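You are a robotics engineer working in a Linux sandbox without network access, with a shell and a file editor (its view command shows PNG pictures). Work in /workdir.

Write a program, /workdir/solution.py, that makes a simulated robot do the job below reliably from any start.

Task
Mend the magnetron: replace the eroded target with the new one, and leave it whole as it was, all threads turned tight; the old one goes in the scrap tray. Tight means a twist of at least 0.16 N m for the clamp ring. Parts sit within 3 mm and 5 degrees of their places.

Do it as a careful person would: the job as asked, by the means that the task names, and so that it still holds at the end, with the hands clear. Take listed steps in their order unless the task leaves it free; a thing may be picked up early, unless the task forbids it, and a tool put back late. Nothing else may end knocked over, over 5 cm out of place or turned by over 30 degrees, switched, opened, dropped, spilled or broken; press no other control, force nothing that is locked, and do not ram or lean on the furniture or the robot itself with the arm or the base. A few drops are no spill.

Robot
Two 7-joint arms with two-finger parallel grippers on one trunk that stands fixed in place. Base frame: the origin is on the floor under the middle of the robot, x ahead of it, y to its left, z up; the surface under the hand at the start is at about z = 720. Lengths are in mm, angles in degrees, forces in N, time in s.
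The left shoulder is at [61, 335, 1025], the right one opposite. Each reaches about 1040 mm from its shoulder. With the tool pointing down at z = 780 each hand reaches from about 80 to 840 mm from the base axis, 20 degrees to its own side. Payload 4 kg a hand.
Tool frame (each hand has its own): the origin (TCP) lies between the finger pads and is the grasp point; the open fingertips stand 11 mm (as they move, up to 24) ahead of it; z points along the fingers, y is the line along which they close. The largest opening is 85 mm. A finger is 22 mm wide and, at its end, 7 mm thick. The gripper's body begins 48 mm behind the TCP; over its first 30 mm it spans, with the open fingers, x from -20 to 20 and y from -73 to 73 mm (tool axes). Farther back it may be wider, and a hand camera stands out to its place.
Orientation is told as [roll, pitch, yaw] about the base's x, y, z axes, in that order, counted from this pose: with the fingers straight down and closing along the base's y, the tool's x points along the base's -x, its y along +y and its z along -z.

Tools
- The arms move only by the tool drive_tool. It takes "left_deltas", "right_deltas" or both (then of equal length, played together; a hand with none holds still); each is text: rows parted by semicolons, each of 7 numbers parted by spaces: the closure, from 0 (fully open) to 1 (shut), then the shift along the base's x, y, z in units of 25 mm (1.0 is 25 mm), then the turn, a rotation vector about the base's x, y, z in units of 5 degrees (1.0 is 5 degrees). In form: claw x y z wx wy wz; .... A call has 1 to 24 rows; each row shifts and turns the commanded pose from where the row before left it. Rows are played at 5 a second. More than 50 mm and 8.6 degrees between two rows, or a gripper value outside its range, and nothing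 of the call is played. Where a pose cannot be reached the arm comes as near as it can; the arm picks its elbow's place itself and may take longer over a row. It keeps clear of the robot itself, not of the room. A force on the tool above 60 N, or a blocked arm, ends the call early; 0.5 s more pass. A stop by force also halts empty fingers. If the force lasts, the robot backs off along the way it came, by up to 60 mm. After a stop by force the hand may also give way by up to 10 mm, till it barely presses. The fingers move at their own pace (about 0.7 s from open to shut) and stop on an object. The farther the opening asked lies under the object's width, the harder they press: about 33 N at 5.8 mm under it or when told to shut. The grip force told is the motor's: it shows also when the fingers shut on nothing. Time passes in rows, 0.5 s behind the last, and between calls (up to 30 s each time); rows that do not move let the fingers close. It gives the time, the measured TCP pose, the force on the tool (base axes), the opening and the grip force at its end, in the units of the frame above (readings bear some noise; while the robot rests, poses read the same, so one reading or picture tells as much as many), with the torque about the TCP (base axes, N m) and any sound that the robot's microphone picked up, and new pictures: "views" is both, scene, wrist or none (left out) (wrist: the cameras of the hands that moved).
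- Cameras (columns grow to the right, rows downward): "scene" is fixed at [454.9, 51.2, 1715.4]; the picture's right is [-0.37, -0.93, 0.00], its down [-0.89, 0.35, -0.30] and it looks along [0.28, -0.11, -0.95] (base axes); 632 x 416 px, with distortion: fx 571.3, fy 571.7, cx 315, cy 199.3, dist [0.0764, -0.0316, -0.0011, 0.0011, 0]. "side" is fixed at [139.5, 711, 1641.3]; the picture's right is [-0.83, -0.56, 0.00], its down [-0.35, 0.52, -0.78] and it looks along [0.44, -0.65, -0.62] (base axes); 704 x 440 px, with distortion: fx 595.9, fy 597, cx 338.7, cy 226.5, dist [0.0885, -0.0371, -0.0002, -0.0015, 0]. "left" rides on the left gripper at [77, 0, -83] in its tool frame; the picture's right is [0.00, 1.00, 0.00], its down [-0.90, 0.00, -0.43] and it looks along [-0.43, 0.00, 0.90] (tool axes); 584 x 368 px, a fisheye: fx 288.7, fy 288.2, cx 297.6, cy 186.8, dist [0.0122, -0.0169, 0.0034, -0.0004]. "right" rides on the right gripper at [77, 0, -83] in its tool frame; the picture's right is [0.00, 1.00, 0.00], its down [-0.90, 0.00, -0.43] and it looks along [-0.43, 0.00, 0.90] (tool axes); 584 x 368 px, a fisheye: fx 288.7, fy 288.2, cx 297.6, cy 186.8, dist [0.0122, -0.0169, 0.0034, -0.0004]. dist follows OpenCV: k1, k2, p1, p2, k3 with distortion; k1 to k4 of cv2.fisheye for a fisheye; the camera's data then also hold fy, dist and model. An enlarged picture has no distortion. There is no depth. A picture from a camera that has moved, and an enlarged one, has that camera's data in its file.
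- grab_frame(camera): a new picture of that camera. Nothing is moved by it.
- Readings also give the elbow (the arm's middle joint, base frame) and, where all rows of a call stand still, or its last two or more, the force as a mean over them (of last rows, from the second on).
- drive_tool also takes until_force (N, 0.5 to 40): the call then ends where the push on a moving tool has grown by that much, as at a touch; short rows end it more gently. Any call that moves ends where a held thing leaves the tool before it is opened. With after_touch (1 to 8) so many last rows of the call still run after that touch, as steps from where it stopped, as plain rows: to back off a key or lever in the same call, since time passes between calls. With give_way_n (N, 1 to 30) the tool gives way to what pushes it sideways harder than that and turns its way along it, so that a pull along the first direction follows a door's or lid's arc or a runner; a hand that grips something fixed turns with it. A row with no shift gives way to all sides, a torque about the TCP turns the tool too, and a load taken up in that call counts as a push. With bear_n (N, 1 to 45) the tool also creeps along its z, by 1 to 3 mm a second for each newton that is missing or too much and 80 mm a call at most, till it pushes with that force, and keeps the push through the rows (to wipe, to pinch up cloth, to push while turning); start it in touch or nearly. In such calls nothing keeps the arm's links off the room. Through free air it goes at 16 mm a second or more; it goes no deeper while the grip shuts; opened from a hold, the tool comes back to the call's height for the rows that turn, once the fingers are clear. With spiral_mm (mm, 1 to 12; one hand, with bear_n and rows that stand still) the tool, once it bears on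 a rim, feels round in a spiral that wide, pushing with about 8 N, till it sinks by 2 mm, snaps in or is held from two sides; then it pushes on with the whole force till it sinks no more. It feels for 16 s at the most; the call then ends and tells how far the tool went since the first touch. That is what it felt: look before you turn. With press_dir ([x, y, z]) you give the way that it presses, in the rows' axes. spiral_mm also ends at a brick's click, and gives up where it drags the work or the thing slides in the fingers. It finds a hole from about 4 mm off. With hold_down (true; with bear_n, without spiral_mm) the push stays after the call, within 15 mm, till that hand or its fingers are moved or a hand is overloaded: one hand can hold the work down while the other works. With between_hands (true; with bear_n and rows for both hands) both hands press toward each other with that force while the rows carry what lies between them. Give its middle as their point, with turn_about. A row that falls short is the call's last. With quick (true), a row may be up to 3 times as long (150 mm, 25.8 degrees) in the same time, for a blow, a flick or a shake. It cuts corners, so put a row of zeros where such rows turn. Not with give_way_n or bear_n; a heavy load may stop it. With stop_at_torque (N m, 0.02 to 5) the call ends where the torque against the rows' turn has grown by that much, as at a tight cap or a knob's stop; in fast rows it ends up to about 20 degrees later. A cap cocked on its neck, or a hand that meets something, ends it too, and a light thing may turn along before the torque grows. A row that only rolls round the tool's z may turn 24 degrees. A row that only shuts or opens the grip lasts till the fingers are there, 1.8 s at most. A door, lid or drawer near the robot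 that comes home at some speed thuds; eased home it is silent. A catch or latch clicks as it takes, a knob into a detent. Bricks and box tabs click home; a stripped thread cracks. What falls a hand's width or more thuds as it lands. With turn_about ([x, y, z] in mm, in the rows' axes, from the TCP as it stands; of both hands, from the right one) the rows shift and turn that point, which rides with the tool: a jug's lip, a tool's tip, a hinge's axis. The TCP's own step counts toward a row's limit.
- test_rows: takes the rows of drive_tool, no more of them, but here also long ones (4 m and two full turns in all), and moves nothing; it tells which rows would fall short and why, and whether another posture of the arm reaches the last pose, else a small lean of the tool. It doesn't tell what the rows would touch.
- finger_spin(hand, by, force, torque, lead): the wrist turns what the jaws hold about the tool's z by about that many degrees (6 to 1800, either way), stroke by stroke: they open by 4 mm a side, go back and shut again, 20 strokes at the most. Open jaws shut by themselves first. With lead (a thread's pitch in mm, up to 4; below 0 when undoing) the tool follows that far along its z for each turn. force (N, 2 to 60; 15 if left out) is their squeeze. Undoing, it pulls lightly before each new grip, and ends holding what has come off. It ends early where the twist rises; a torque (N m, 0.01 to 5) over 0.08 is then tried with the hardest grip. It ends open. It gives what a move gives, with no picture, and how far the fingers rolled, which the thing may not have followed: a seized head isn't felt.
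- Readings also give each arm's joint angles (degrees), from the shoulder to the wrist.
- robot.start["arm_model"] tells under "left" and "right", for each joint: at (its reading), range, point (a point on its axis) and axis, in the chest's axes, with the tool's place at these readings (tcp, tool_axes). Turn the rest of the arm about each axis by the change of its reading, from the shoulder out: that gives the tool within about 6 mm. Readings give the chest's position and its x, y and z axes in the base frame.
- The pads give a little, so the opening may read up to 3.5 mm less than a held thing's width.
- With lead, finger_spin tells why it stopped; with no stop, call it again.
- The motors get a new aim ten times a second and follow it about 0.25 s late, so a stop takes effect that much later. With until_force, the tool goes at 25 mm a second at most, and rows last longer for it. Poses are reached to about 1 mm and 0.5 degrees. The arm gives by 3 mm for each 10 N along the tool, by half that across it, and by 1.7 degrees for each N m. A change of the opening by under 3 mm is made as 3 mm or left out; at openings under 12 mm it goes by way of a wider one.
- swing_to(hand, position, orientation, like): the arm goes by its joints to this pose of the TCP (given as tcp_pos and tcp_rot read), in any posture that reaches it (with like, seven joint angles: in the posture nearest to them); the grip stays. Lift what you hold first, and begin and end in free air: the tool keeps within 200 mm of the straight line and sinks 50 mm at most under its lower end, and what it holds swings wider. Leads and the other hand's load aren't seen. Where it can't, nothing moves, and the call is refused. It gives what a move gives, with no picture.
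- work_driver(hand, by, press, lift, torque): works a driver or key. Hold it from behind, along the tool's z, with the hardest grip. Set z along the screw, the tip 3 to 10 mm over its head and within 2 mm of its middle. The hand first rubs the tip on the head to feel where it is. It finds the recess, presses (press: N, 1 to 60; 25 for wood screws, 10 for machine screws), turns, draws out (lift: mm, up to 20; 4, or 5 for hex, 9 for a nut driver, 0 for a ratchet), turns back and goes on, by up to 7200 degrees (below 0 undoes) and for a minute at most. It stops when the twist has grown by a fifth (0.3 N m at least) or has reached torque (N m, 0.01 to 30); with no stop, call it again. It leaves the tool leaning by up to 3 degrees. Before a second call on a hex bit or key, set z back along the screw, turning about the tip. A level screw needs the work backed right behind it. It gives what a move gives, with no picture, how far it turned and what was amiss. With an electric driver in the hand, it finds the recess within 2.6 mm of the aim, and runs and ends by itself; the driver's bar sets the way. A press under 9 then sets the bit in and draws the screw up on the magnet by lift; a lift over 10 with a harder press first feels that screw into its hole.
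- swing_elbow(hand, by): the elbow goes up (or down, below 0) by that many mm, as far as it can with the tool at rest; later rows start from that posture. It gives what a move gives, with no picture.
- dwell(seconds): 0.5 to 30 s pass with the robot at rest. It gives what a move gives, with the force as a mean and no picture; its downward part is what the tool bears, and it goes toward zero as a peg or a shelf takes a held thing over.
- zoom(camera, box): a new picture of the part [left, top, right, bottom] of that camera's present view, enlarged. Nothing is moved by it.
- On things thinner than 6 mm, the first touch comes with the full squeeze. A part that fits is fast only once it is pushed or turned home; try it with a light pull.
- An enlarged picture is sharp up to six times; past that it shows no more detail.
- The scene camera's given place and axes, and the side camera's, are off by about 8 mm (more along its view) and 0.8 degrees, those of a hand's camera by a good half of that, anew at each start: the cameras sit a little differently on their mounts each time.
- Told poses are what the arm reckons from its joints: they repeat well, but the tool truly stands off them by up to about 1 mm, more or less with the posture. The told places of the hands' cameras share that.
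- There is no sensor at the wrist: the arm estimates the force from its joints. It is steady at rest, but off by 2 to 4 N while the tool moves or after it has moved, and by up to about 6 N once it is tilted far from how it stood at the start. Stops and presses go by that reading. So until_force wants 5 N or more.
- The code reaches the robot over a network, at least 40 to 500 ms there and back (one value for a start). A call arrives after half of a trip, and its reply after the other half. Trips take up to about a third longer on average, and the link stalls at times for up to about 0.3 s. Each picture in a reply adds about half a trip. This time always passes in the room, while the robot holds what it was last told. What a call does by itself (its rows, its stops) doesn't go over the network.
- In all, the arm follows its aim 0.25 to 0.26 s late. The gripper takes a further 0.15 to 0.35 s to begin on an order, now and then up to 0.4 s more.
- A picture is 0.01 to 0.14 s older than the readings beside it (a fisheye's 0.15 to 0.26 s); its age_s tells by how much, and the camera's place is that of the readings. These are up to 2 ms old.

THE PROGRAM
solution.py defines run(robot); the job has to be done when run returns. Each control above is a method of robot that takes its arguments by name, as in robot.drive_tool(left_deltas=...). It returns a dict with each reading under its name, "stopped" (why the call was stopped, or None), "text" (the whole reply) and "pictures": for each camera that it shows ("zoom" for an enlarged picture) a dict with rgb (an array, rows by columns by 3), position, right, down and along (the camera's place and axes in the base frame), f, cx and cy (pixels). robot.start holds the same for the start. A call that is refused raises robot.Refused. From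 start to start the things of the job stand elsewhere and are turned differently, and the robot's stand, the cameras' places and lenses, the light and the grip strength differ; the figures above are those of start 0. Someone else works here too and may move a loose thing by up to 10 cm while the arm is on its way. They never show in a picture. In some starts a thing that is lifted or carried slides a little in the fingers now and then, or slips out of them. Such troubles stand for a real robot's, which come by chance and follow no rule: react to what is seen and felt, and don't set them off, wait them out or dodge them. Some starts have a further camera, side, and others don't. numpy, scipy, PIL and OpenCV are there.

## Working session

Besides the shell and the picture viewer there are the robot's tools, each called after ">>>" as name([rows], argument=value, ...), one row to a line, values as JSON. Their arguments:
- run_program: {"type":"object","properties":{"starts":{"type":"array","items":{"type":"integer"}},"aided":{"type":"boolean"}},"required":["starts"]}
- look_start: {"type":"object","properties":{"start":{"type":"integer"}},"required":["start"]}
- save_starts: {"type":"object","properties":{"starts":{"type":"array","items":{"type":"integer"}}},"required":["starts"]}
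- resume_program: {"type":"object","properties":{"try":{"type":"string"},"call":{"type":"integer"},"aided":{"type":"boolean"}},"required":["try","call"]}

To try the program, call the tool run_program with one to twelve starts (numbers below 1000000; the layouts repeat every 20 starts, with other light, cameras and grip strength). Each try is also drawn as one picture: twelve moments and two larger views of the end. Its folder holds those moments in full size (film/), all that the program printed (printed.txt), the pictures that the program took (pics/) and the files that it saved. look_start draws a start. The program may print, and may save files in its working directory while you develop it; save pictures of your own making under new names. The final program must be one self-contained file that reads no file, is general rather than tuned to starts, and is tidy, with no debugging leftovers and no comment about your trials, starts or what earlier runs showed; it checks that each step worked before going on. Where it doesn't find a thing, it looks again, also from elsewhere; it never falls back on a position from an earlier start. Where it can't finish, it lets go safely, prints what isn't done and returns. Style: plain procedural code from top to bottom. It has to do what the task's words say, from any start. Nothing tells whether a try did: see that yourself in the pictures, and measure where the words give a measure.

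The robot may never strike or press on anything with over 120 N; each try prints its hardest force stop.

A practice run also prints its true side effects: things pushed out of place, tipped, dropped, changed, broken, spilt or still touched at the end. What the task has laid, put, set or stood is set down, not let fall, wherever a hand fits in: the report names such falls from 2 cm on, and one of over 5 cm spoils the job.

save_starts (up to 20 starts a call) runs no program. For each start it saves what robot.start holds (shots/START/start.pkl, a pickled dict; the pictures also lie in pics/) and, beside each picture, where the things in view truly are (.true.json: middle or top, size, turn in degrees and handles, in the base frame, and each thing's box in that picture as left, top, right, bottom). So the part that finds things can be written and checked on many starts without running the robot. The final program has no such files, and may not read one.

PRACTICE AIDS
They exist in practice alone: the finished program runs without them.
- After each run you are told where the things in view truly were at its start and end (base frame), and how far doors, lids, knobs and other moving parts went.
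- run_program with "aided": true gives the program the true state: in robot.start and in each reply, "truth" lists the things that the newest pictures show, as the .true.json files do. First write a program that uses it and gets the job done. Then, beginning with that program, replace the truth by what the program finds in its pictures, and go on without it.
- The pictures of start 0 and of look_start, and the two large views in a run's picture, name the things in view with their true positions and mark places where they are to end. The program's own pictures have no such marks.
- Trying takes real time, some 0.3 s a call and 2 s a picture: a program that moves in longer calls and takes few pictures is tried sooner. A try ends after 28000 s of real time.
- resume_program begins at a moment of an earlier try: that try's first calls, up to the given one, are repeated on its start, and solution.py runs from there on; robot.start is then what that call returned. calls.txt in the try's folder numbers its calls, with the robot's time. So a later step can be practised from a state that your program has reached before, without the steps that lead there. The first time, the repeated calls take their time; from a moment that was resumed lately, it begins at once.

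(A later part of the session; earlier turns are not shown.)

```bash
cd /workdir; wc -l dev/main.py; sed -n 1,330p dev/main.py
```

```text
1022 dev/main.py
"""Replaces the target of a magnetron sputter gun.

The chimney and the ground shield are lifted off, the clamp ring is unscrewed, the eroded target goes
into the scrap tray, the new one into the cathode, and the gun is built up again.

Every part is round. Its pose is (foot, axis): the middle of its lower face and the way its top points.
A hand's pose is [x, y, z, yaw, lean], so that its fingers always close along a level line.
Lengths are in mm and angles in degrees, in the base frame.
"""
import cv2
import numpy as np
from scipy.ndimage import map_coordinates
from scipy.spatial.transform import Rotation as Rot

TABLE = 720.0
TRAVEL_Z, EXAMINE_Z, OVERVIEW_Z = TABLE + 150, TABLE + 165, TABLE + 310
UP = np.array([0.0, 0.0, 1.0])
TOOL_DOWN = np.diag([-1.0, 1.0, -1.0])
SIDE = {"left": 1, "right": -1}
ARM_LENGTH, HAND_LENGTH = 728.0, 309.0
ELBOW_OUT = [-70, 30, -80, 95, 28, 80, 140]

# Half sections of the round things, as corners (radius, height above the foot).
SECTION = {
    "cathode": [(0, 0), (51.75, 0), (51.75, 13.2), (30.1, 13.2), (30.1, 26), (26.1, 26), (26.1, 45), (22.6, 46.5),
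                (22.6, 49.6), (21.6, 51), (21.6, 63.2), (20, 64.1), (19.3, 62.5), (0, 62.5)],
    "old target": [(0, 0), (19, 0), (19, 7.7), (18.7, 8), (15.55, 8), (5.55, 8), (0, 8)],
    "new target": [(0, 0), (19, 0), (19, 7.7), (18.7, 8), (0, 8)],
    "ring": [(22.85, 0), (25, 0), (25, 19.4), (16, 19.4), (16, 16.4), (21.85, 16.4), (21.85, 1.1)],
    "shield": [(27.7, 0), (29.6, 0), (29.6, 52), (21.4, 52), (21.4, 56), (20.3, 58.5), (18, 58.5), (18, 49.3),
               (26.65, 49.3), (26.65, 1.4)],
    "chimney": [(21.85, 0), (25, 0), (28, 34), (24.9, 34)],
}
HUES = {"old target": (13, 42), "new target": (13, 42), "ring": (35, 63)}
RADIUS = {name: max(r for r, _ in corners) for name, corners in SECTION.items()}
HEIGHT = {name: max(z for _, z in corners) for name, corners in SECTION.items()}
# Height of each foot above the table in the whole gun, and of the grasp point above the foot.
SEAT = {"cathode": 0, "old target": 62.3, "new target": 62.3, "ring": 54, "shield": 26, "chimney": 78}
GRIP = {"old target": 25.5, "new target": 25.5, "ring": 24, "shield": 43, "chimney": 31}
DISCS = ["old target", "new target"]
WHOLE_GUN = ["cathode", "old target", "ring", "shield", "chimney"]
THREAD_LENGTH, PITCH, STROKE, TIGHT_TORQUE = 6.0, 2.0, 240, 0.4
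TRAY_SIZE, TRAY_RIM, TRAY_FLOOR, STAND_HEIGHT = (130, 100), 25, 4, 24
# A part is turned over by taking it at the first lean and setting it down at the second.
TURNING_LEANS = (50, -40)
# Shares of an outline that a picture has to show for a thing to count as perhaps there, there, surely there.
PERHAPS, SEEN, SURE = 0.36, 0.46, 0.58
# How far from an outline its edges are sought, round by round.
WIDE_WINDOWS, NARROW_WINDOWS = (3, 2.5, 2, 1.5, 1, 0.7, 0.5, 0.5), (1.2, 1, 0.7, 0.5, 0.5)

now = {}        # the latest readings
aim = {}        # hand: commanded pose
told = {}       # hand: commanded orientation
claw = {}       # hand: commanded closure
mount = {}      # hand: its first picture and the tool's pose at that time
mount_fix = {}  # hand: measured error of its camera's mount, in tool axes
gun_for = {}    # hand: the gun's foot as that hand reckons it
where = {}      # round thing: (foot, axis) as last seen
scene = {}      # the tray, the spare's stand, places found blocked and the hand last used


# ---------------------------------------------------------------- geometry

def unit(v):
    return v / (np.linalg.norm(v, axis=-1, keepdims=True) + 1e-12)


def at_height(point, z):
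    return np.array([point[0], point[1], z], float)


def level_distance(a, b):
    return float(np.hypot(a[0] - b[0], a[1] - b[1]))


def tilt_of(axis):
    return float(np.degrees(np.arccos(np.clip(axis[2], -1, 1))))


def direction(yaw, tilt):
    return attitude(yaw, tilt).apply(UP)


def attitude(yaw, lean):
    return Rot.from_euler("yz", [lean, yaw], degrees=True)


def frame_of(axis):
    side = unit(np.cross(axis, [0.31, 0.83, 0.46]))
    return np.stack([side, np.cross(axis, side), axis], 1)


def underside(name, axis):
    """Height of a part's lowest point above its foot."""
    return min(z * axis[2] - r * np.hypot(axis[0], axis[1]) for r, z in SECTION[name])


def resting_foot(name, axis, place):
    """The foot of a part that has this axis and rests with its middle over place."""
    return place - at_height(axis * HEIGHT[name] / 2, underside(name, axis))


def middle_of(name):
    foot, axis = where[name]
    return foot + axis * HEIGHT[name] / 2


def top_of(name):
    foot, axis = where[name]
    return foot[2] - underside(name, -axis)


def is_on_gun(name):
    return level_distance(middle_of(name), where["cathode"][0]) < 10


def is_in_tray(point):
    middle, yaw = scene["tray"]
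    return (abs(attitude(-yaw, 0).apply(point - middle)[:2]) < np.array(TRAY_SIZE) / 2 - 10).all()


# ---------------------------------------------------------------- finding outlines in pictures

def project(pic, points):
    d = np.asarray(points, float) - pic["position"]
    x, y, z = d @ pic["right"], d @ pic["down"], d @ pic["along"]
    if pic.get("model") == "fisheye":
        r = np.hypot(x, y) + 1e-9
        angle = np.arctan2(r, z)
        scale = angle * np.polyval([*pic["dist"][::-1], 1], angle * angle) / r
    else:
        scale = 1 / np.maximum(z, 1)
    return np.stack([pic["cx"] + pic["f"] * x * scale, pic["cy"] + pic.get("fy", pic["f"]) * y * scale], -1)


def shape_of(*names):
    """The sections of one thing, or of a stack of the gun's parts, with a raster of what is solid."""
    sections = [np.array(SECTION[name], float) + [0, SEAT[name] - SEAT[names[0]]] for name in names]
    solid = np.zeros((600, 280), np.uint8)
    for section in sections:
        cv2.fillPoly(solid, [np.round(section * 4).astype(np.int32)], 1)
    return {"sections": sections, "solid": cv2.erode(solid, np.ones((5, 5), np.uint8)) > 0,
            "height": max(section[:, 1].max() for section in sections), "hues": HUES.get(names[0])}


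def visible_outline(pic, shape, foot, axis, spacing):
    """Points along the rims and flanks that the camera sees, with their pixels, normals and shares of the whole."""
    frame = frame_of(axis)
    eye = (pic["position"] - foot) @ frame
    distance, bearing = np.hypot(eye[0], eye[1]), np.arctan2(eye[1], eye[0])
    points, tangents = [], []
    for section in shape["sections"]:
        for (r, z), (next_r, next_z) in zip(section, np.roll(section, -1, 0)):
            if r > 0:
                a = np.arange(0, 2 * np.pi, spacing / r)
                points.append(np.stack([r * np.cos(a), r * np.sin(a), z + 0 * a], 1))
                tangents.append(np.stack([-np.sin(a), np.cos(a), 0 * a], 1))
            if next_z - z > 5:
                r_at_eye = r + (next_r - r) * (eye[2] - z) / (next_z - z)
                steps = np.arange(spacing / 2, next_z - z, spacing)[:, None] / (next_z - z)
                for sign in (-1, 1) if abs(r_at_eye) < distance else ():
                    a = bearing + sign * np.arccos(r_at_eye / distance)
                    start = np.array([r * np.cos(a), r * np.sin(a), z])
                    flank = np.array([next_r * np.cos(a), next_r * np.sin(a), next_z]) - start
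                    points.append(start + steps * flank)
                    tangents.append(np.tile(unit(flank), (len(steps), 1)))
    points, tangents = np.concatenate(points), np.concatenate(tangents)
    rays = points[:, None] + unit(eye - points)[:, None] * np.arange(1, 100, 1.5)[:, None]
    rows = np.clip(np.round(rays[..., 2] * 4), -1, 599).astype(int)
    columns = np.clip(np.round(np.hypot(rays[..., 0], rays[..., 1]) * 4), 0, 279).astype(int)
    seen = ~shape["solid"][rows, columns].any(1)
    points, tangents = foot + points[seen] @ frame.T, tangents[seen] @ frame.T
    pixels = project(pic, points)
    along = project(pic, points + 0.1 * tangents) - pixels
    normals, length = unit(along[:, ::-1] * [1, -1]), np.linalg.norm(along, axis=1) + 1e-9
    # Each direction of edge counts alike, so that parallel lines alone make no match.
    shares = length / (np.square(np.square(normals @ normals.T)) @ length + 1e-9)
    return points, pixels, normals, shares / shares.sum()


def edge_tensor(pic):
    if "tensor" not in pic:
        smooth = cv2.GaussianBlur(16 * np.sqrt(pic["rgb"].astype(np.float32)), (0, 0), 1.0)
        gx, gy = cv2.Sobel(smooth, -1, 1, 0) / 8, cv2.Sobel(smooth, -1, 0, 1) / 8
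        pic["tensor"] = (gx * gx).sum(2), (gx * gy).sum(2), (gy * gy).sum(2)
    return pic["tensor"]


def edge_directions(pic, blur):
    """Cosine and sine of twice the direction of the edges, blurred by so many pixels."""
    blur = max(1, round(2 * blur)) / 2
    if ("directions", blur) not in pic:
        xx, xy, yy = edge_tensor(pic)
        pic["directions", blur] = [cv2.GaussianBlur(f / (xx + yy + 9), (0, 0), blur) for f in (xx - yy, 2 * xy)]
    return pic["directions", blur]


def colour_match(pic, shape, outlines, shares, blur):
    """For each outline, 1 if a third of it or more runs along the shape's colour, else less."""
    if not shape["hues"]:
        return np.ones(len(outlines))
    key = shape["hues"], max(1, round(blur))
    if key not in pic:
        hue, saturation, _ = cv2.split(cv2.cvtColor(pic["rgb"].astype(np.float32), cv2.COLOR_RGB2HSV))
        is_coloured = (hue > shape["hues"][0]) & (hue < shape["hues"][1]) & (saturation > 0.25)
        pic[key] = np.minimum(1, 4 * cv2.GaussianBlur(is_coloured.astype(np.float32), (0, 0), key[1]))
    return np.minimum(1, 3 * cv2.remap(pic[key], outlines.astype(np.float32), None, cv2.INTER_LINEAR) @ shares)


def scan(pic, shape, foot, axis, radius, step):
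    """Slides an outline sideways over the picture; returns the best (score, foot, axis)."""
    points, pixels, normals, shares = visible_outline(pic, shape, foot, axis, 6.0)
    span = np.arange(-radius, radius + 0.1, step)
    shifts = np.stack(np.meshgrid(span, span), -1).reshape(-1, 2)
    slopes = np.stack([(project(pic, points + way) - pixels).ravel() for way in np.eye(3)[:2]])
    shifted = (shifts.astype(np.float32) @ slopes.astype(np.float32)).reshape(len(shifts), -1, 2)
    shifted += pixels.astype(np.float32)
    blur = 0.5 * step * pic["f"] / np.linalg.norm(foot - pic["position"])
    cos2, sin2 = (cv2.remap(field, shifted, None, cv2.INTER_LINEAR) for field in edge_directions(pic, blur))
    nx, ny = normals.T
    scores = cos2 @ (shares * (nx * nx - ny * ny)) + sin2 @ (shares * 2 * nx * ny)
    scores *= colour_match(pic, shape, shifted, shares, blur)
    return scores.max(), foot + at_height(shifts[scores.argmax()], 0), axis


def nearest_edges(pic, pixels, normals, reach):
    """For each pixel, the way along its normal to the likeliest edge within reach, and that edge's strength."""
    offsets = np.arange(-np.ceil(2 * reach) - 1, np.ceil(2 * reach) + 1.5) / 2
    lines = pixels[:, None] + normals[:, None] * offsets[:, None]
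    xx, xy, yy = (map_coordinates(t, [lines[..., 1], lines[..., 0]], order=1) for t in edge_tensor(pic))
    nx, ny = normals[:, :1], normals[:, 1:]
    across = np.maximum(xx * nx * nx + 2 * xy * nx * ny + yy * ny * ny, 0)
    slope = np.sqrt(across)
    before, here, after = slope[:, :-2], slope[:, 1:-1], slope[:, 2:]
    strength = ((here >= before) & (here > after) & (across > 0.85 * (xx + yy))[:, 1:-1]) * here / (here + 3)
    column = (strength * np.exp(-0.5 * (offsets[1:-1] / reach) ** 2)).argmax(1)
    best = np.arange(len(pixels)), column
    peak = (before[best] - after[best]) / (before[best] - 2 * here[best] + after[best] - 1e-9)
    return offsets[column + 1] + 0.25 * np.clip(peak, -1, 1), strength[best]


def fit(pics, shape, foot, axis, windows=WIDE_WINDOWS, slack=8.0):
    """Moves and tilts an outline onto the edges of the pictures; returns (score, foot, axis)."""
    frame, half = frame_of(axis), shape["height"] / 2
    first_middle, change = foot + half * axis, np.zeros(5)
    for window in windows:
        rows, sides, scores = [np.eye(5) / slack], [-change / slack], []
        for pic in pics:
            points, pixels, normals, shares = visible_outline(pic, shape, foot, axis, 2.5)
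            reach = max(1.0, window * pic["f"] / np.linalg.norm(first_middle - pic["position"]))
            offsets, strength = nearest_edges(pic, pixels, normals, reach)
            match = strength / (1 + (offsets / (0.6 * reach)) ** 2)
            motions = [*np.eye(3), *(np.radians(np.cross(frame[:, k], points - foot - half * axis)) for k in (0, 1))]
            slopes = [100 * ((project(pic, points + 0.01 * motion) - pixels) * normals).sum(1) for motion in motions]
            weights = np.sqrt(match) / (1.5 * reach)
            rows.append(np.stack(slopes, 1) * weights[:, None])
            sides.append(offsets * weights)
            scores.append(match @ shares * colour_match(pic, shape, pixels[None], shares, 3)[0])
        change = change + np.linalg.lstsq(np.concatenate(rows), np.concatenate(sides), rcond=None)[0]
        axis = Rot.from_rotvec(frame[:, :2] @ change[3:], degrees=True).apply(frame[:, 2])
        foot = first_middle + change[:3] - half * axis
    return float(np.mean(scores)), foot, axis


def best_first(found):
    """Sorts matches by their scores; of two that are nearly as good, the one that stands straight comes first."""
    return sorted(found, key=lambda one: min(0.05, 0.008 * tilt_of(abs(one[2]))) - one[0])


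def match_near(pics, shape, foot, axis, radius, rise):
    """Fits a shape that is within radius sideways and rise upward or downward of a pose."""
    guesses = best_first(scan(pics[-1], shape, foot + z * UP, axis, radius, 1.0) for z in range(-rise, rise + 1, 2))
    close_fits = [fit(pics, shape, *guess[1:], NARROW_WINDOWS, 3) for guess in guesses[:4]]
    return best_first(close_fits + [fit(pics, shape, *guess[1:]) for guess in guesses[:2]])[0]


def resting_axes(name):
    """The axes of a part that stands, is upside down or lies on its flank."""
    lying = 85 if name == "chimney" else 90
    return [UP, -UP] + [direction(yaw, lying) for yaw in range(0, 360, 15)]


def identify(pics, name, place):
    """Finds a part in any pose near a place; returns (score, foot, axis)."""
    shape, gun = shape_of(name), where["cathode"][0]
    highest = top_of_gun(name) - TABLE if level_distance(place, gun) < 70 else STAND_HEIGHT
    floors = [at_height(place, TABLE + height) for height in np.arange(0, highest + 7, 12)]
    leaning = [direction(yaw, tilt) for tilt in (18, 36, 54, 72, 108, 126, 144, 162) for yaw in range(0, 360, 24)]
    found, best = [], (0.0, place, UP)
    for axes in (resting_axes(name), leaning):
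        for pic in pics:
            guesses = possible(name, [scan(pic, shape, resting_foot(name, axis, floor), axis, 40, 2.5)
                                      for axis in axes for floor in floors])
            fits = possible(name, [fit([pic], shape, *guess[1:]) for guess in guesses[:12]])
            found += [fit(pics, shape, *one[1:]) for one in fits[:4]]
        for _, foot, axis in possible(name, found)[:1]:
            if tilt_of(abs(axis)) < 15:
                found.append(match_near(pics, shape, foot, np.sign(axis[2]) * UP, 8, 6))
        found = possible(name, found)
        if not found:
            continue
        scores = [fit([pic], shape, *found[0][1:], NARROW_WINDOWS, 2)[0] for pic in pics]
        best = ((min if name in DISCS else np.mean)(scores), *found[0][1:])
        if best[0] > SURE:
            break
    return best


def settled(pics, name, foot, axis):
    """A disc's height and tilt are hard to see: one that is near enough is taken to lie flat on its support."""
    if name not in DISCS:
        return foot, axis
    if axis[2] < 0:
        foot, axis = foot + axis * HEIGHT[name], -axis
    if level_distance(foot, where["cathode"][0]) < 25:
        support = TABLE + SEAT[name]
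    elif is_in_tray(foot):
        support = TABLE + TRAY_FLOOR
    else:
        support = TABLE + STAND_HEIGHT * (foot[2] > TABLE + STAND_HEIGHT / 2)
    if tilt_of(axis) > 5 or abs(foot[2] - support) > 4:
        return foot, axis
    sight = unit(sum(unit(foot - pic["position"]) for pic in pics))
    foot = foot + sight * (support - foot[2]) / sight[2]
    return fit(pics, shape_of(name), foot, UP, NARROW_WINDOWS, np.array([2, 2, 1e-3, 1e-3, 1e-3]))[1:]


def possible(name, found):
    """The matches, best first, that are neither sunk into the table or the gun nor where another part is."""
    kept = []
```

```bash
cd /workdir; sed -n 330,700p dev/main.py
```

```text
    kept = []
    for score, foot, axis in found:
        middle, lowest = foot + axis * HEIGHT[name] / 2, foot[2] + underside(name, axis) - TABLE
        if level_distance(middle, where["cathode"][0]) < 25:
            is_free = lowest > SEAT[name] - 3
        else:
            is_free = all(np.linalg.norm(middle - middle_of(other)) > 20 for other in where if other != name)
        if is_free and lowest > -8:
            kept.append((score, foot, axis))
    return best_first(kept)


def likely_places(pic, shape, poses, count):
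    """The middles of the best matches in a hand's wide picture; poses are (foot from the place, axis)."""
    matches = []
    for dx in range(-396, 397, 72):
        for dy in range(-396, 397, 72):
            place = at_height(pic["position"] + [dx, dy, 0], TABLE)
            if 0.1 < project(pic, place)[1] / len(pic["rgb"]) < 0.66:
                matches += [scan(pic, shape, place + foot, axis, 36, 3) for foot, axis in poses]
    places = []
    for _, foot, axis in best_first(matches):
        middle = foot + axis * shape["height"] / 2
        if len(places) < count and all(level_distance(middle, place) > 35 for place in places):
            places.append(middle)
    return places


def match_tray(pic, place, radius):
    """Lays the tray's rectangle over what is red; returns (score, middle of its floor, yaw)."""
    span = np.arange(-radius - 90, radius + 91, 2.0)
    points = np.stack(np.meshgrid(span + place[0], span + place[1], [TABLE + TRAY_RIM]), -1)[:, :, 0]
    view = cv2.remap(pic["rgb"], project(pic, points).astype(np.float32), None, cv2.INTER_LINEAR).astype(np.float32)
    red, green, blue = np.moveaxis(view, -1, 0)
    is_red = (red > 1.45 * green + 10) & (green < 1.35 * blue + 10)
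    # The black fingers, and what lies outside the picture, count neither way.
    votes = np.where(is_red, 1, -1 * (view.max(-1) > 75)).astype(np.float32)
    x, y = np.meshgrid(*[np.arange(-84, 85, 2.0)] * 2)
    found = []
    for yaw in range(0, 180, 3):
        along, across = (x * way[0] + y * way[1] for way in (direction(yaw, 90), direction(yaw + 90, 90)))
        inside = ((abs(along) < TRAY_SIZE[0] / 2) & (abs(across) < TRAY_SIZE[1] / 2)).astype(np.float32)
        scores = cv2.filter2D(votes, -1, inside / inside.sum(), borderType=cv2.BORDER_CONSTANT)
        _, score, _, (column, row) = cv2.minMaxLoc(scores)
        found.append((score, at_height(points[row, column], TABLE + TRAY_FLOOR), yaw))
    return max(found, key=lambda one: one[0])


# ---------------------------------------------------------------- moving the hands

def tool(hand):
    """The measured grasp point and the tool's axes."""
    turn = Rot.from_euler("xyz", now[hand + "_tcp_rot"], degrees=True)
    return np.array(now[hand + "_tcp_pos"], float), turn.as_matrix() @ TOOL_DOWN


def take_up_aim(hand, about_yaw):
    """Goes on from the measured pose, as the robot does after a stop."""
    roll, lean, yaw = now[hand + "_tcp_rot"]
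    told[hand] = Rot.from_euler("xyz", [roll, lean, yaw], degrees=True)
    aim[hand] = np.r_[now[hand + "_tcp_pos"], yaw + 360 * round((about_yaw - yaw) / 360), lean]


def play(robot, hand, poses, **options):
    """Drives a hand through poses; returns why the robot stopped early, or None."""
    for first in range(0, len(poses), 24):
        rows, first_yaw = [], aim[hand][3]
        for pose in poses[first:first + 24]:
            shift, turn = pose[:3] - aim[hand][:3], attitude(*pose[3:]) * told[hand].inv()
            rows.append(" ".join("%.4f" % v for v in [claw[hand], *shift / 25, *turn.as_rotvec(degrees=True) / 5]))
            aim[hand], told[hand] = pose, attitude(*pose[3:])
        now.update(robot.drive_tool(**{hand + "_deltas": ";".join(rows)}, **options))
        if now["stopped"]:
            take_up_aim(hand, (first_yaw + aim[hand][3]) / 2)
            return now["stopped"]
    return None


def go(robot, hand, position=None, yaw=None, lean=None, step=40, **options):
    """Moves in a straight line, by at most step a row; what is left out stays as it is."""
    start = aim[hand]
    end = np.r_[start[:3] if position is None else position,
                start[3] if yaw is None else yaw, start[4] if lean is None else lean]
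    shift, turn = np.linalg.norm(end[:3] - start[:3]), np.linalg.norm(end[3:] - start[3:])
    only_rolls = shift < 3 and start[4] == end[4] == 0
    count = int(np.ceil(max(1, shift / step, turn / (15 if only_rolls else 7.5))))
    return play(robot, hand, list(np.linspace(start, end, count + 1)[1:]), **options)


def set_fingers(robot, hand, opening):
    claw[hand] = 1 - opening / 85
    play(robot, hand, [aim[hand]])


def lag(robot, hand):
    """Lets the hand come to rest in free air; returns what is missing to its aim, which is reset if far off."""
    now.update(robot.dwell(seconds=0.5))
    if np.linalg.norm(aim[hand][:3] - tool(hand)[0]) > 3:
        aim[hand] = np.r_[tool(hand)[0], aim[hand][3:]]
    return aim[hand][:3] - tool(hand)[0]


def shoulder(hand):
    return np.array([61.0, 335.0 * SIDE[hand], 1025.0])


def spare_reach(hand, point, z=TRAVEL_Z):
    """How much farther out than point a hand can go at this height, with its fingers down."""
    wrist_above_shoulder = z + HAND_LENGTH - shoulder(hand)[2]
    return np.sqrt(ARM_LENGTH ** 2 - wrist_above_shoulder ** 2) - level_distance(point, shoulder(hand))


def hand_for(*points):
    """The hand that best reaches all the points or else the first; the one in use is preferred."""
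    for wanted in (points, points[:1]):
        margin = {hand: min(spare_reach(hand, point) for point in wanted) for hand in SIDE}
        able = [hand for hand in SIDE if margin[hand] > 0]
        if able:
            return max(able, key=lambda hand: margin[hand] + 110 * (hand == scene["hand"]))
    return max(SIDE, key=margin.get)


def rise(robot, hand):
    if aim[hand][2] < TRAVEL_Z:
        go(robot, hand, at_height(aim[hand], TRAVEL_Z), step=25)


def stow(robot, hand):
    """Takes a hand to its own side, into the posture from which it reaches and turns best."""
    place, yaw = [420.0, 430.0 * SIDE[hand], TABLE + 330], 30.0 * SIDE[hand]
    rise(robot, hand)
    go(robot, hand, place, yaw, 0)
    if abs(np.subtract(now[hand + "_joint angles"], ELBOW_OUT)).max() > 30:
        now.update(robot.swing_to(hand=hand, position=place, orientation=[0, 0, yaw], like=ELBOW_OUT))
        take_up_aim(hand, yaw)


def within_wrist(hand, point, yaw):
    """The yaw nearest to this one that the wrist allows over a point."""
    x, y, _ = point - shoulder(hand)
    outward = np.degrees(np.arctan2(y, x)) * SIDE[hand]
    return float(np.clip(yaw * SIDE[hand], outward + 12, outward + 305)) * SIDE[hand]


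def is_at(hand, point):
    """Whether the hand is near a point and turned as it was told."""
    position, axes = tool(hand)
    return np.linalg.norm(position - point) < 12 and abs(axes - told[hand].as_matrix() @ TOOL_DOWN).max() < 0.1


def travel(robot, hand, point, z, yaw=0):
    """Brings an empty hand over a point, or as near as it reaches, with the other hand out of the way."""
    if scene["hand"] not in (hand, None):
        stow(robot, scene["hand"])
    scene["hand"] = hand
    short = min(0, spare_reach(hand, point, max(z, TRAVEL_Z)))
    point = at_height(point, z) + short * unit(at_height(point - shoulder(hand), 0))
    yaw = within_wrist(hand, point, yaw)
    for is_first_attempt in (True, False):
        if level_distance(point, aim[hand]) > 20 or abs(aim[hand][4]) > 3:
            rise(robot, hand)
            if go(robot, hand, at_height(point, max(z, TRAVEL_Z)), yaw, 0):
                raise RuntimeError("the %s arm met something on its way" % hand)
        go(robot, hand, point, yaw, 0, step=25)
        if not is_first_attempt or is_at(hand, point):
            return
        stow(robot, hand)


# ---------------------------------------------------------------- looking

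def corrected(hand, pic):
    position, axes = tool(hand)
    turn, shift = mount_fix.get(hand, (np.eye(3), np.zeros(3)))
    turn = axes @ turn @ axes.T
    return {**pic, "position": position + turn @ (pic["position"] - position) + axes @ shift,
            **{key: turn @ pic[key] for key in ("right", "down", "along")}}


def wide_view(robot, hand):
    lag(robot, hand)
    return corrected(hand, robot.grab_frame(camera=hand)["pictures"][hand])


def close_up(robot, hand, point, radius):
    """An enlarged picture of what lies within radius of a point."""
    lag(robot, hand)
    (position, axes), (pic, first_position, first_axes) = tool(hand), mount[hand]
    point = first_position + first_axes @ axes.T @ (point - position)
    size = np.array(pic["rgb"].shape[1::-1])
    half = np.clip(radius * pic["f"] / np.linalg.norm(point - pic["position"]), 48, size[1] / 2)
    centre = np.clip(project(pic, point), half, size - half)
    box = [int(v) for v in (*(centre - half), *(centre + half))]
    return corrected(hand, robot.zoom(camera=hand, box=box)["pictures"]["zoom"])


def overviews(robot, near):
    """Yields (hand, wide picture) from over a place, and then from other points above the table."""
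    centre = where["cathode"][0] if where else near
    others = [centre + [dx, dy, 0] for dx in (0, -220) for dy in (0, -300, 300, -560, 560)]
    for point in [near] + sorted(others, key=lambda other: level_distance(other, near)):
        if point is near or level_distance(point, near) > 60:
            hand = hand_for(point)
            travel(robot, hand, np.r_[max(point[0], 330), point[1:]], OVERVIEW_Z)
            yield hand, wide_view(robot, hand)


def find_gun(robot):
    shape = shape_of(*WHOLE_GUN)
    for hand, pic in overviews(robot, np.array([560.0, 0.0, TABLE])):
        for place in likely_places(pic, shape, [(np.zeros(3), UP)], 3):
            close = close_up(robot, hand, place, 85)
            score, foot, axis = match_near([close], shape, at_height(place, TABLE), UP, 12, 10)
            if score > PERHAPS and tilt_of(axis) < 5:
                for name in WHOLE_GUN:
                    where[name] = at_height(foot, TABLE + SEAT[name]), UP
                return
    raise RuntimeError("the magnetron is not to be seen")


def calibrate(robot, hand):
    """Looks at the gun from four sides, which tells its axis and the error of the camera's mount apart."""
    shape = shape_of("cathode", *(name for name in GRIP if name in where and is_on_gun(name)))
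    gun, half = where["cathode"][0], shape["height"] / 2
    views = []
    for yaw in (0, 90, 180, 270):
        travel(robot, hand, gun, EXAMINE_Z, yaw * SIDE[hand])
        score, foot, axis = match_near([close_up(robot, hand, gun + half * UP, 80)], shape, gun, UP, 24, 12)
        position, axes = tool(hand)
        if score > PERHAPS:
            views.append((position, axes, axes.T @ (foot + half * axis - position), axes.T @ axis))
    if len(views) < 3:
        raise RuntimeError("the %s hand's camera cannot make out the magnetron" % hand)
    seen_up, true_up = unit(sum(view[3] for view in views)), unit(sum(view[1].T @ UP for view in views))
    turn = Rot.from_rotvec(np.cross(seen_up, true_up)).as_matrix()
    rows = np.concatenate([np.hstack([axes, -np.eye(3)[:, :2]]) for _, axes, _, _ in views])
    sides = np.concatenate([(TABLE + half) * UP - position - axes @ turn @ seen for position, axes, seen, _ in views])
    solution = np.linalg.lstsq(rows, sides, rcond=None)[0]
    if abs(rows @ solution - sides).max() > 4:
        raise RuntimeError("the %s hand's views of the magnetron do not agree" % hand)
    mount_fix[hand], gun_for[hand] = (turn, solution[:3]), at_height(solution[3:], TABLE)
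    for name in [name for name in where if is_on_gun(name)]:
        where[name] = at_height(gun_for[hand], where[name][0][2]), UP


def find_tray(robot, near):
    for hand, pic in overviews(robot, near):
        score, middle, yaw = match_tray(pic, pic["position"] + [100, 0, 0], 300)
        if score > 0.85:
            scene["tray"] = middle, yaw
            return
    raise RuntimeError("the scrap tray is not to be seen")


def glance(robot, hand, name):
    """Looks whether a part stands straight, about where it was last seen; on the gun it has to be centred."""
    foot, axis = where[name]
    if tilt_of(axis) > 10:
        return False
    middle = middle_of(name)
    travel(robot, hand, middle, top_of(name) + 45, aim[hand][3] if level_distance(middle, aim[hand]) < 20 else 0)
    pic = close_up(robot, hand, middle, RADIUS[name] + 32)
    for score, foot, axis in possible(name, [match_near([pic], shape_of(name), foot, UP, 12, 6)]):
        foot, axis = settled([pic], name, foot, axis)
        if score > SEEN and tilt_of(axis) < 3 and not 2 < level_distance(foot, where["cathode"][0]) < 40:
            where[name] = foot, axis
            return True
    return False


def examine(robot, hand, name, place):
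    """Looks from two sides for a part in any pose near a place."""
    pics = []
    for yaw in (90, 0):
        travel(robot, hand, place, EXAMINE_Z, yaw * SIDE[hand])
        pics.append(close_up(robot, hand, place, 85))
    score, foot, axis = identify(pics, name, place)
    if score > SEEN:
        where[name] = settled(pics, name, foot, axis)
    return score > SEEN


def places_to_examine(robot, name, near):
    """Yields the places where pictures from high above seem to show a part."""
    poses = [(resting_foot(name, axis, np.zeros(3)), axis) for axis in resting_axes(name)]
    poses.append((STAND_HEIGHT * UP, UP))
    gun = where["cathode"][0]
    for hand, pic in overviews(robot, near):
        found = []
        for place in likely_places(pic, shape_of(name), poses, 8):
            is_known = any(level_distance(place, middle_of(other)) < 20 for other in where if other != name)
            if not is_known and place[0] < max(gun[0] + 150, scene["tray"][0][0] + 70) and len(found) < 4:
                found.append(identify([close_up(robot, hand, place, 75)], name, place))
                if found[-1][0] > SURE:
                    break
        yield from (foot + axis * HEIGHT[name] / 2 for score, foot, axis in best_first(found) if score > PERHAPS)


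def ready_hand(robot, *points):
    hand = hand_for(*points)
    if hand not in mount_fix:
        calibrate(robot, hand)
    return hand


def locate(robot, name, goal):
    """Finds a part, first where it was last seen; returns the hand that is over it and is to take it to goal."""
    gun = where["cathode"][0]
    near = middle_of(name) if name in where else gun
    if name in where:
        hand = ready_hand(robot, near, goal)
        if glance(robot, hand, name) or examine(robot, hand, name, near):
            return hand
    for place in places_to_examine(robot, name, near):
        hand = ready_hand(robot, place, goal)
        if examine(robot, hand, name, place):
            return hand
    raise RuntimeError("the %s is not to be seen" % name)


# ---------------------------------------------------------------- room for the hand

def top_of_gun(without):
    return max(top_of(name) for name in where if name != without and is_on_gun(name))


def obstacles(without):
    """All that is known to stand on the table, as upright posts (x, y, radius, top)."""
    gun, (tray, yaw) = where["cathode"][0], scene["tray"]
    posts = [(*gun[:2], RADIUS["cathode"], TABLE + 17), (*gun[:2], 30, top_of_gun(without)),
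             (*tray[:2], TRAY_SIZE[1] / 2, tray[2])]
    along, across = direction(yaw, 90) * TRAY_SIZE[0] / 2, direction(yaw + 90, 90) * TRAY_SIZE[1] / 2
    for t in np.linspace(-1, 1, 17):
        walls = (t * along + across, t * along - across, t * across + along, t * across - along)
        posts += [(*(tray + wall)[:2], 2, TABLE + TRAY_RIM) for wall in walls]
    for name in where:
        if name != without and not is_on_gun(name):
            radius = np.hypot(RADIUS[name], np.hypot(*where[name][1][:2]) * HEIGHT[name] / 2)
            posts.append((*middle_of(name)[:2], radius, top_of(name)))
    return np.array(posts + scene["stand"] + scene["blocked"])


def crowding(posts, point, yaw, lean, opening):
    """How far the open hand, taken as a set of balls, comes too near the posts and the table."""
    y = opening / 2
    half = [(6, y + 5, 13, 5), (-6, y + 5, 13, 5), (4, y + 7, 0, 7), (-4, y + 7, 0, 7), (0, y + 7, -15, 10),
            (0, y + 17, -35, 14), (0, y + 15, -60, 16), (62, 25, -135, 30)]
    balls = np.array(half + [(x, -y, z, r) for x, y, z, r in half]
                     + [(0, 0, -90, 42), (0, 0, -150, 45), (0, 0, -210, 45), (79, 0, -96, 26)])
    centres = point + attitude(yaw, lean).apply(balls[:, :3] @ TOOL_DOWN)
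    beside = np.linalg.norm(centres[:, None, :2] - posts[:, :2], axis=2) - posts[:, 2]
    gaps = np.hypot(np.maximum(beside, 0), np.maximum(centres[:, 2:] - posts[:, 3], 0)).min(1) - balls[:, 3]
    over_table = centres[:, 2] - balls[:, 3] - TABLE
    return float(np.square(np.maximum(6 - gaps, 0)).sum() + np.square(np.minimum(over_table, 0)).sum())


def free_spot(name, hands, near, room, ahead):
    """The point of the table nearest to near that has room round it, so far in front of the gun."""
    gun, posts = where["cathode"][0], obstacles(name)
    spots = [gun + [-dx, dy, 0] for dx in range(ahead, 271, 10) for dy in range(-400, 401, 10)
             if abs(dy) < 240 or dx > 160]
    spots = np.array(spots)
    awkward = np.array([any(not 20 < spare_reach(hand, spot) < 340 for hand in hands) for spot in spots])
    gaps = (np.linalg.norm(spots[:, None, :2] - posts[:, :2], axis=2) - posts[:, 2]).min(1)
    costs = np.linalg.norm(spots[:, :2] - near[:2], axis=1) + 20 * np.maximum(room - gaps, 0) + 1e4 * awkward
    return spots[costs.argmin()]


def turning_yaw(hand, place):
    """The yaw at which the hand leans across the line from its shoulder, where the wrist is freest."""
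    x, y, _ = place - shoulder(hand)
```

```bash
cd /workdir; sed -n 700,1025p dev/main.py
```

```text
    x, y, _ = place - shoulder(hand)
    return np.degrees(np.arctan2(y, x)) + 90 * SIDE[hand]


def grip_point(name, yaw, lean):
    """Where the grasp point goes: toward the end that faces the hand, and clear of what the part rests on."""
    axis, to_hand = where[name][1], direction(yaw, lean)
    along = to_hand @ axis
    return middle_of(name) + np.clip(2 * along, -1, 1) * (GRIP[name] - HEIGHT[name] / 2) * axis + 7 * (to_hand - along * axis)


def choose_grip(hand, name, failed_yaws):
    """The yaw and lean with most room that take a part along its axis or square to it."""
    (foot, axis), posts = where[name], obstacles(name)
    if tilt_of(abs(axis)) < 5:
        grips = [(within_wrist(hand, foot, 0) + turn * SIDE[hand], 0) for turn in range(0, 180, 10)]
    else:
        bearing = np.degrees(np.arctan2(axis[1], axis[0]))
        yaws = [yaw for yaw in bearing + np.arange(-360, 361, 180) if yaw == within_wrist(hand, foot, yaw)]
        grips = [(yaw, (np.degrees(np.arctan2(axis @ direction(yaw, 90), axis[2])) + 45) % 90 - 45) for yaw in yaws]

    def cost(grip):
        repeats = sum(np.cos(np.radians(grip[0] - yaw)) ** 8 for yaw in failed_yaws)
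        return crowding(posts, grip_point(name, *grip), *grip, 2 * RADIUS[name] + 14) + 40 * repeats + abs(grip[0]) / 200

    return min(grips, key=cost)


# ---------------------------------------------------------------- handling a part

def is_held(hand, name):
    return abs(now[hand + "_opening"] - (2 * RADIUS[name] - 2)) < 4.2


def let_go(robot, hand, name):
    set_fingers(robot, hand, 2 * RADIUS[name] + 12)
    go(robot, hand, aim[hand][:3] + 45 * direction(*aim[hand][3:]), step=15)


def grasp(robot, hand, name, yaw, lean):
    """Takes a part from above it; returns whether it is in the fingers."""
    point = grip_point(name, yaw, lean)
    claw[hand] = 1 - (2 * RADIUS[name] + 14) / 85
    go(robot, hand, yaw=yaw)
    above = point + 45 * direction(yaw, lean)
    go(robot, hand, above, yaw, lean, step=25)
    error = lag(robot, hand)
    if not is_at(hand, above):
        raise RuntimeError("the %s is out of reach" % name)
    if not go(robot, hand, point + error, step=4, until_force=10):
        set_fingers(robot, hand, 0)
        if is_held(hand, name):
            return True
    let_go(robot, hand, name)
    return False


def hold_of(hand, name):
    """The part's middle and axis in tool axes; the pads centre it between them."""
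    position, axes = tool(hand)
    return (middle_of(name) - position) @ axes * [1, 0, 1], unit(where[name][1] @ axes * [1, 0, 1])


def follow(hand, name, hold):
    """Notes where a held part is now."""
    position, axes = tool(hand)
    where[name] = position + axes @ (hold[0] - hold[1] * HEIGHT[name] / 2), axes @ hold[1]


def point_for(name, hold, place, yaw, lean):
    """The grasp point at which a held part just rests on a place."""
    axes = attitude(yaw, lean).as_matrix() @ TOOL_DOWN
    return resting_foot(name, axes @ hold[1], place) - axes @ (hold[0] - hold[1] * HEIGHT[name] / 2)


def carry(robot, hand, name, hold, place, yaw, lean, height):
    """Lifts a held part till its underside is at height and takes it over a place; returns whether it got there."""
    lifted = point_for(name, hold, at_height(place, height), *aim[hand][3:])
    stopped = go(robot, hand, at_height(aim[hand], max(lifted[2], aim[hand][2])), step=5, until_force=25)
    stopped = stopped or go(robot, hand, point_for(name, hold, at_height(place, height), yaw, lean), yaw, lean, step=15)
    follow(hand, name, hold)
    return not stopped and is_held(hand, name)


def lower(robot, hand, name, hold, place):
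    """Lowers a held part till it touches; returns how far above the place that was."""
    point = point_for(name, hold, place, *aim[hand][3:])
    below = point + lag(robot, hand) * [1, 1, 0]
    if not go(robot, hand, at_height(below, min(aim[hand][2], point[2] + 10)), step=4, until_force=8):
        go(robot, hand, below - 8 * UP, step=2, until_force=6)
    follow(hand, name, hold)
    return tool(hand)[0][2] - point[2]


def seat(robot, hand, name, hold, place):
    """Looks how the part sits in the fingers, sets it upright over the gun's axis and eases it home."""
    pic = close_up(robot, hand, middle_of(name), RADIUS[name] + 24)
    score, foot, axis = match_near([pic], shape_of(name), where[name][0] - 2 * UP, UP, 9, 6)
    if score > PERHAPS:
        position, axes = tool(hand)
        axis = unit(axis @ axes * [1, 0, 1])
        hold = (foot - position) @ axes + axis * HEIGHT[name] / 2, axis
    yaw, askew = aim[hand][3], np.degrees(np.arctan2(hold[1][0], -hold[1][2]))
    lean = askew if abs(askew) > 1 else 0
    go(robot, hand, point_for(name, hold, at_height(place, top_of_gun(name) + 4), yaw, lean), yaw, lean, step=4)
    rim_height = 0.6 if name in DISCS else 2.5
    if is_held(hand, name) and lower(robot, hand, name, hold, place) > rim_height and is_held(hand, name):
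        play(robot, hand, [aim[hand]] * 2, bear_n=10, spiral_mm=3, press_dir=[0, 0, -1])
        follow(hand, name, hold)
        go(robot, hand, aim[hand][:3] + 3 * UP)


def place_for(hand, name, goal):
    gun = gun_for.get(hand, where["cathode"][0])
    if goal == "gun":
        return gun + (SEAT[name] + (THREAD_LENGTH if name == "ring" else 0)) * UP
    if goal == "tray":
        middle = scene["tray"][0]
        return middle + np.clip(20 - spare_reach(hand, middle), 0, 12) * unit(at_height(shoulder(hand) - middle, 0))
    if goal == "turning place":
        return free_spot(name, [hand], middle_of(name), 165, 190)
    return free_spot(name, SIDE, gun - [15, 0, 0], 75, 0)


def deliver(robot, hand, name, goal, yaw, lean=0):
    """Takes a held part to goal, or to a free place if that is taken, and lets go; returns whether it was set down."""
    hold = hold_of(hand, name)
    for _ in range(3):
        place = place_for(hand, name, goal)
        stays = level_distance(place, middle_of(name)) < 25 and goal == "turning place"
        height = TABLE + 25 if stays else max(TABLE + 70, top_of_gun(name) + 9)
        if not carry(robot, hand, name, hold, place, within_wrist(hand, place, yaw), lean, height):
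            break
        if goal == "gun":
            seat(robot, hand, name, hold, place)
            break
        if goal == "tray":
            score, *tray = match_tray(wide_view(robot, hand), place, 120)
            if score > 0.3 and level_distance(tray[0], scene["tray"][0]) > 6:
                scene["tray"] = tray
                continue
        if abs(lower(robot, hand, name, hold, place)) < 8 or not is_held(hand, name):
            break
        scene["blocked"].append((*place[:2], 30, TABLE + 60))
    is_set_down = is_held(hand, name)
    if is_set_down:
        if where[name][0][2] + underside(name, where[name][1]) > place[2] + 8 and not now["stopped"]:
            go(robot, hand, at_height(aim[hand], TABLE + 15), step=3, until_force=8)
            follow(hand, name, hold)
    else:
        now.update(robot.dwell(seconds=2))
        where[name] = at_height(middle_of(name), TABLE + 20), direction(0, 90)
    let_go(robot, hand, name)
    return is_set_down


def has_arrived(hand, name, goal):
    foot, axis = where[name]
    if goal == "table":
        return tilt_of(axis) < 3 and abs(foot[2] - TABLE) < 2.5 and not is_in_tray(foot)
    if goal == "tray":
        return is_in_tray(middle_of(name)) and middle_of(name)[2] < TABLE + TRAY_RIM
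    error = foot - place_for(hand, name, goal)
    return tilt_of(axis) < 2.2 and abs(error[2]) < 1.6 and np.hypot(*error[:2]) < (1.3 if name in DISCS else 2.5)


def put(robot, name, goal):
    """Brings a part upright to the "gun", the "tray" or the "table", whatever becomes of it on the way."""
    failed_yaws, has_fallen = [], False
    for _ in range(14):
        end = place_for(scene["hand"], name, goal)
        hand = locate(robot, name, end)
        if has_arrived(hand, name, goal) and not has_fallen:
            return hand
        axis, middle = where[name][1], middle_of(name)
        yaw, lean = choose_grip(hand, name, failed_yaws)
        if tilt_of(axis) < 45:
            step = (goal if spare_reach(hand, end) > 0 or hand == hand_for(end) else "table", yaw)
        else:
            across = turning_yaw(hand, place_for(hand, name, "turning place"))
            is_lying, ahead = tilt_of(axis) < 135, direction(across, 90)
            is_aligned = axis @ ahead > 0.95 if is_lying else axis[2] < -0.99
            if is_aligned and level_distance(middle, place_for(hand, name, "turning place")) < 20:
                yaw = across + is_lying * np.degrees(np.arcsin(np.cross(ahead, unit(at_height(axis, 0)))[2]))
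                lean = TURNING_LEANS[0] + is_lying * (tilt_of(axis) - 90)
                step = ("turning place", yaw, TURNING_LEANS[1])
            else:
                is_reversed = is_lying and axis @ direction(yaw, 90) < 0
                step = ("turning place", across + 180 * SIDE[hand] * is_reversed)
        if grasp(robot, hand, name, yaw, lean):
            has_fallen = not deliver(robot, hand, name, *step)
        else:
            has_fallen = False
            failed_yaws.append(yaw)
    raise RuntimeError("the %s could not be brought to the %s" % (name, goal))


# ---------------------------------------------------------------- the clamp ring

def take_ring(robot, hand, angle):
    """Brings the open fingers round the ring on its thread, at the yaw from which a stroke of angle begins."""
    where["ring"] = at_height(gun_for[hand], where["ring"][0][2]), UP
    if not grasp(robot, hand, "ring", stroke_start(hand, angle), 0):
        raise RuntimeError("the clamp ring cannot be gripped")


def stroke_start(hand, angle):
    return 135 * SIDE[hand] - angle / 2


def stroke(robot, hand, angle, **options):
    """Turns the ring by angle about the upright, following its thread; the hand first swings back if need be."""
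    start = stroke_start(hand, angle)
    if abs(aim[hand][3] - start) > 1:
        set_fingers(robot, hand, 62)
        go(robot, hand, yaw=start, lean=0)
        set_fingers(robot, hand, 0)
    if not is_held(hand, "ring"):
        raise RuntimeError("the clamp ring is not in the fingers")
    return go(robot, hand, aim[hand][:3] + PITCH * angle / 360 * UP, start + angle, **options)


def remove_ring(robot):
    """Unscrews the ring till a light pull lifts it, and sets it on the table."""
    hand = locate(robot, "ring", where["cathode"][0])
    take_ring(robot, hand, STROKE)
    hold = hold_of(hand, "ring")
    for count in range(1, 11):
        stroke(robot, hand, STROKE)
        if count * STROKE > 360 * (THREAD_LENGTH / PITCH + 0.5):
            before = aim[hand][:3]
            if not go(robot, hand, before + 6 * UP, step=1, until_force=8) or not is_held(hand, "ring"):
                follow(hand, "ring", hold)
                deliver(robot, hand, "ring", "table", aim[hand][3])
                put(robot, "ring", "table")
                return
            go(robot, hand, before, lean=0)
    raise RuntimeError("the clamp ring does not come off")


def tighten_ring(robot, hand):
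    """Screws the ring down till it turns no farther at TIGHT_TORQUE; returns whether it then sits in its place."""
    take_ring(robot, hand, -STROKE)
    for _ in range(int(360 * THREAD_LENGTH / PITCH / STROKE)):
        if stroke(robot, hand, -STROKE, stop_at_torque=0.5):
            break
    is_tight = False
    for _ in range(5):
        yaw, wrist = aim[hand][3], now[hand + "_joint angles"][6]
        now.update(robot.finger_spin(hand=hand, by=400, force=30, lead=PITCH, torque=TIGHT_TORQUE))
        take_up_aim(hand, yaw - SIDE[hand] * (now[hand + "_joint angles"][6] - wrist))
        is_tight = "torque" in (now["stopped"] or "") and abs(now["fingers rolled"]) < 30
        if is_tight:
            break
    let_go(robot, hand, "ring")
    where["ring"] = gun_for[hand] + SEAT["ring"] * UP, UP
    locate(robot, "ring", where["cathode"][0])
    foot, axis = where["ring"]
    return is_tight and is_on_gun("ring") and abs(foot[2] - TABLE - SEAT["ring"]) < 1.3 and tilt_of(axis) < 2.2


def clamp_new_target(robot):
    for _ in range(3):
        put(robot, "new target", "gun")
        if tighten_ring(robot, put(robot, "ring", "gun")):
            return
        remove_ring(robot)
    raise RuntimeError("the clamp ring does not tighten in its place")


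# ---------------------------------------------------------------- the job

def look_round(robot):
    """Finds the gun, the scrap tray and the new target."""
    for hand in SIDE:
        stow(robot, hand)
    find_gun(robot)
    gun = where["cathode"][0]
    ready_hand(robot, gun)
    find_tray(robot, gun)
    locate(robot, "new target", gun)
    foot = where["new target"][0]
    scene["stand"] = [(*foot[:2], 26, TABLE + 4), (*foot[:2], 13, foot[2])]


def stand_back(robot):
    """Sets down whatever is still in the fingers and takes the hand away."""
    hand = scene["hand"]
    if hand:
        if claw[hand] == 1 and now[hand + "_opening"] > 10:
            go(robot, hand, at_height(aim[hand], TABLE + 15), step=2, until_force=6)
            set_fingers(robot, hand, min(85, now[hand + "_opening"] + 14))
        stow(robot, hand)


def run(robot):
    for state in (mount_fix, gun_for, where):
        state.clear()
    now.update(robot.start)
    scene.update(hand=None, stand=[], blocked=[])
    for hand in SIDE:
        take_up_aim(hand, 0)
        claw[hand] = 0
        mount[hand] = robot.start["pictures"][hand], *tool(hand)
    steps = [
        ("find the things", look_round, ()),
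        ("take off the chimney", put, ("chimney", "table")),
        ("take off the ground shield", put, ("shield", "table")),
        ("unscrew the clamp ring", remove_ring, ()),
        ("put the eroded target in the scrap tray", put, ("old target", "tray")),
        ("fit the new target and tighten the clamp ring", clamp_new_target, ()),
        ("put back the ground shield", put, ("shield", "gun")),
        ("put back the chimney", put, ("chimney", "gun")),
    ]
    for index, (_, step, arguments) in enumerate(steps):
        try:
            step(robot, *arguments)
        except (RuntimeError, robot.Refused) as trouble:
            print("Stopped: %s. Not done: %s." % (trouble, "; ".join(text for text, _, _ in steps[index:])))
            break
    else:
        print("The magnetron has its new target and is whole again; the eroded one is in the scrap tray.")
    stand_back(robot)
```

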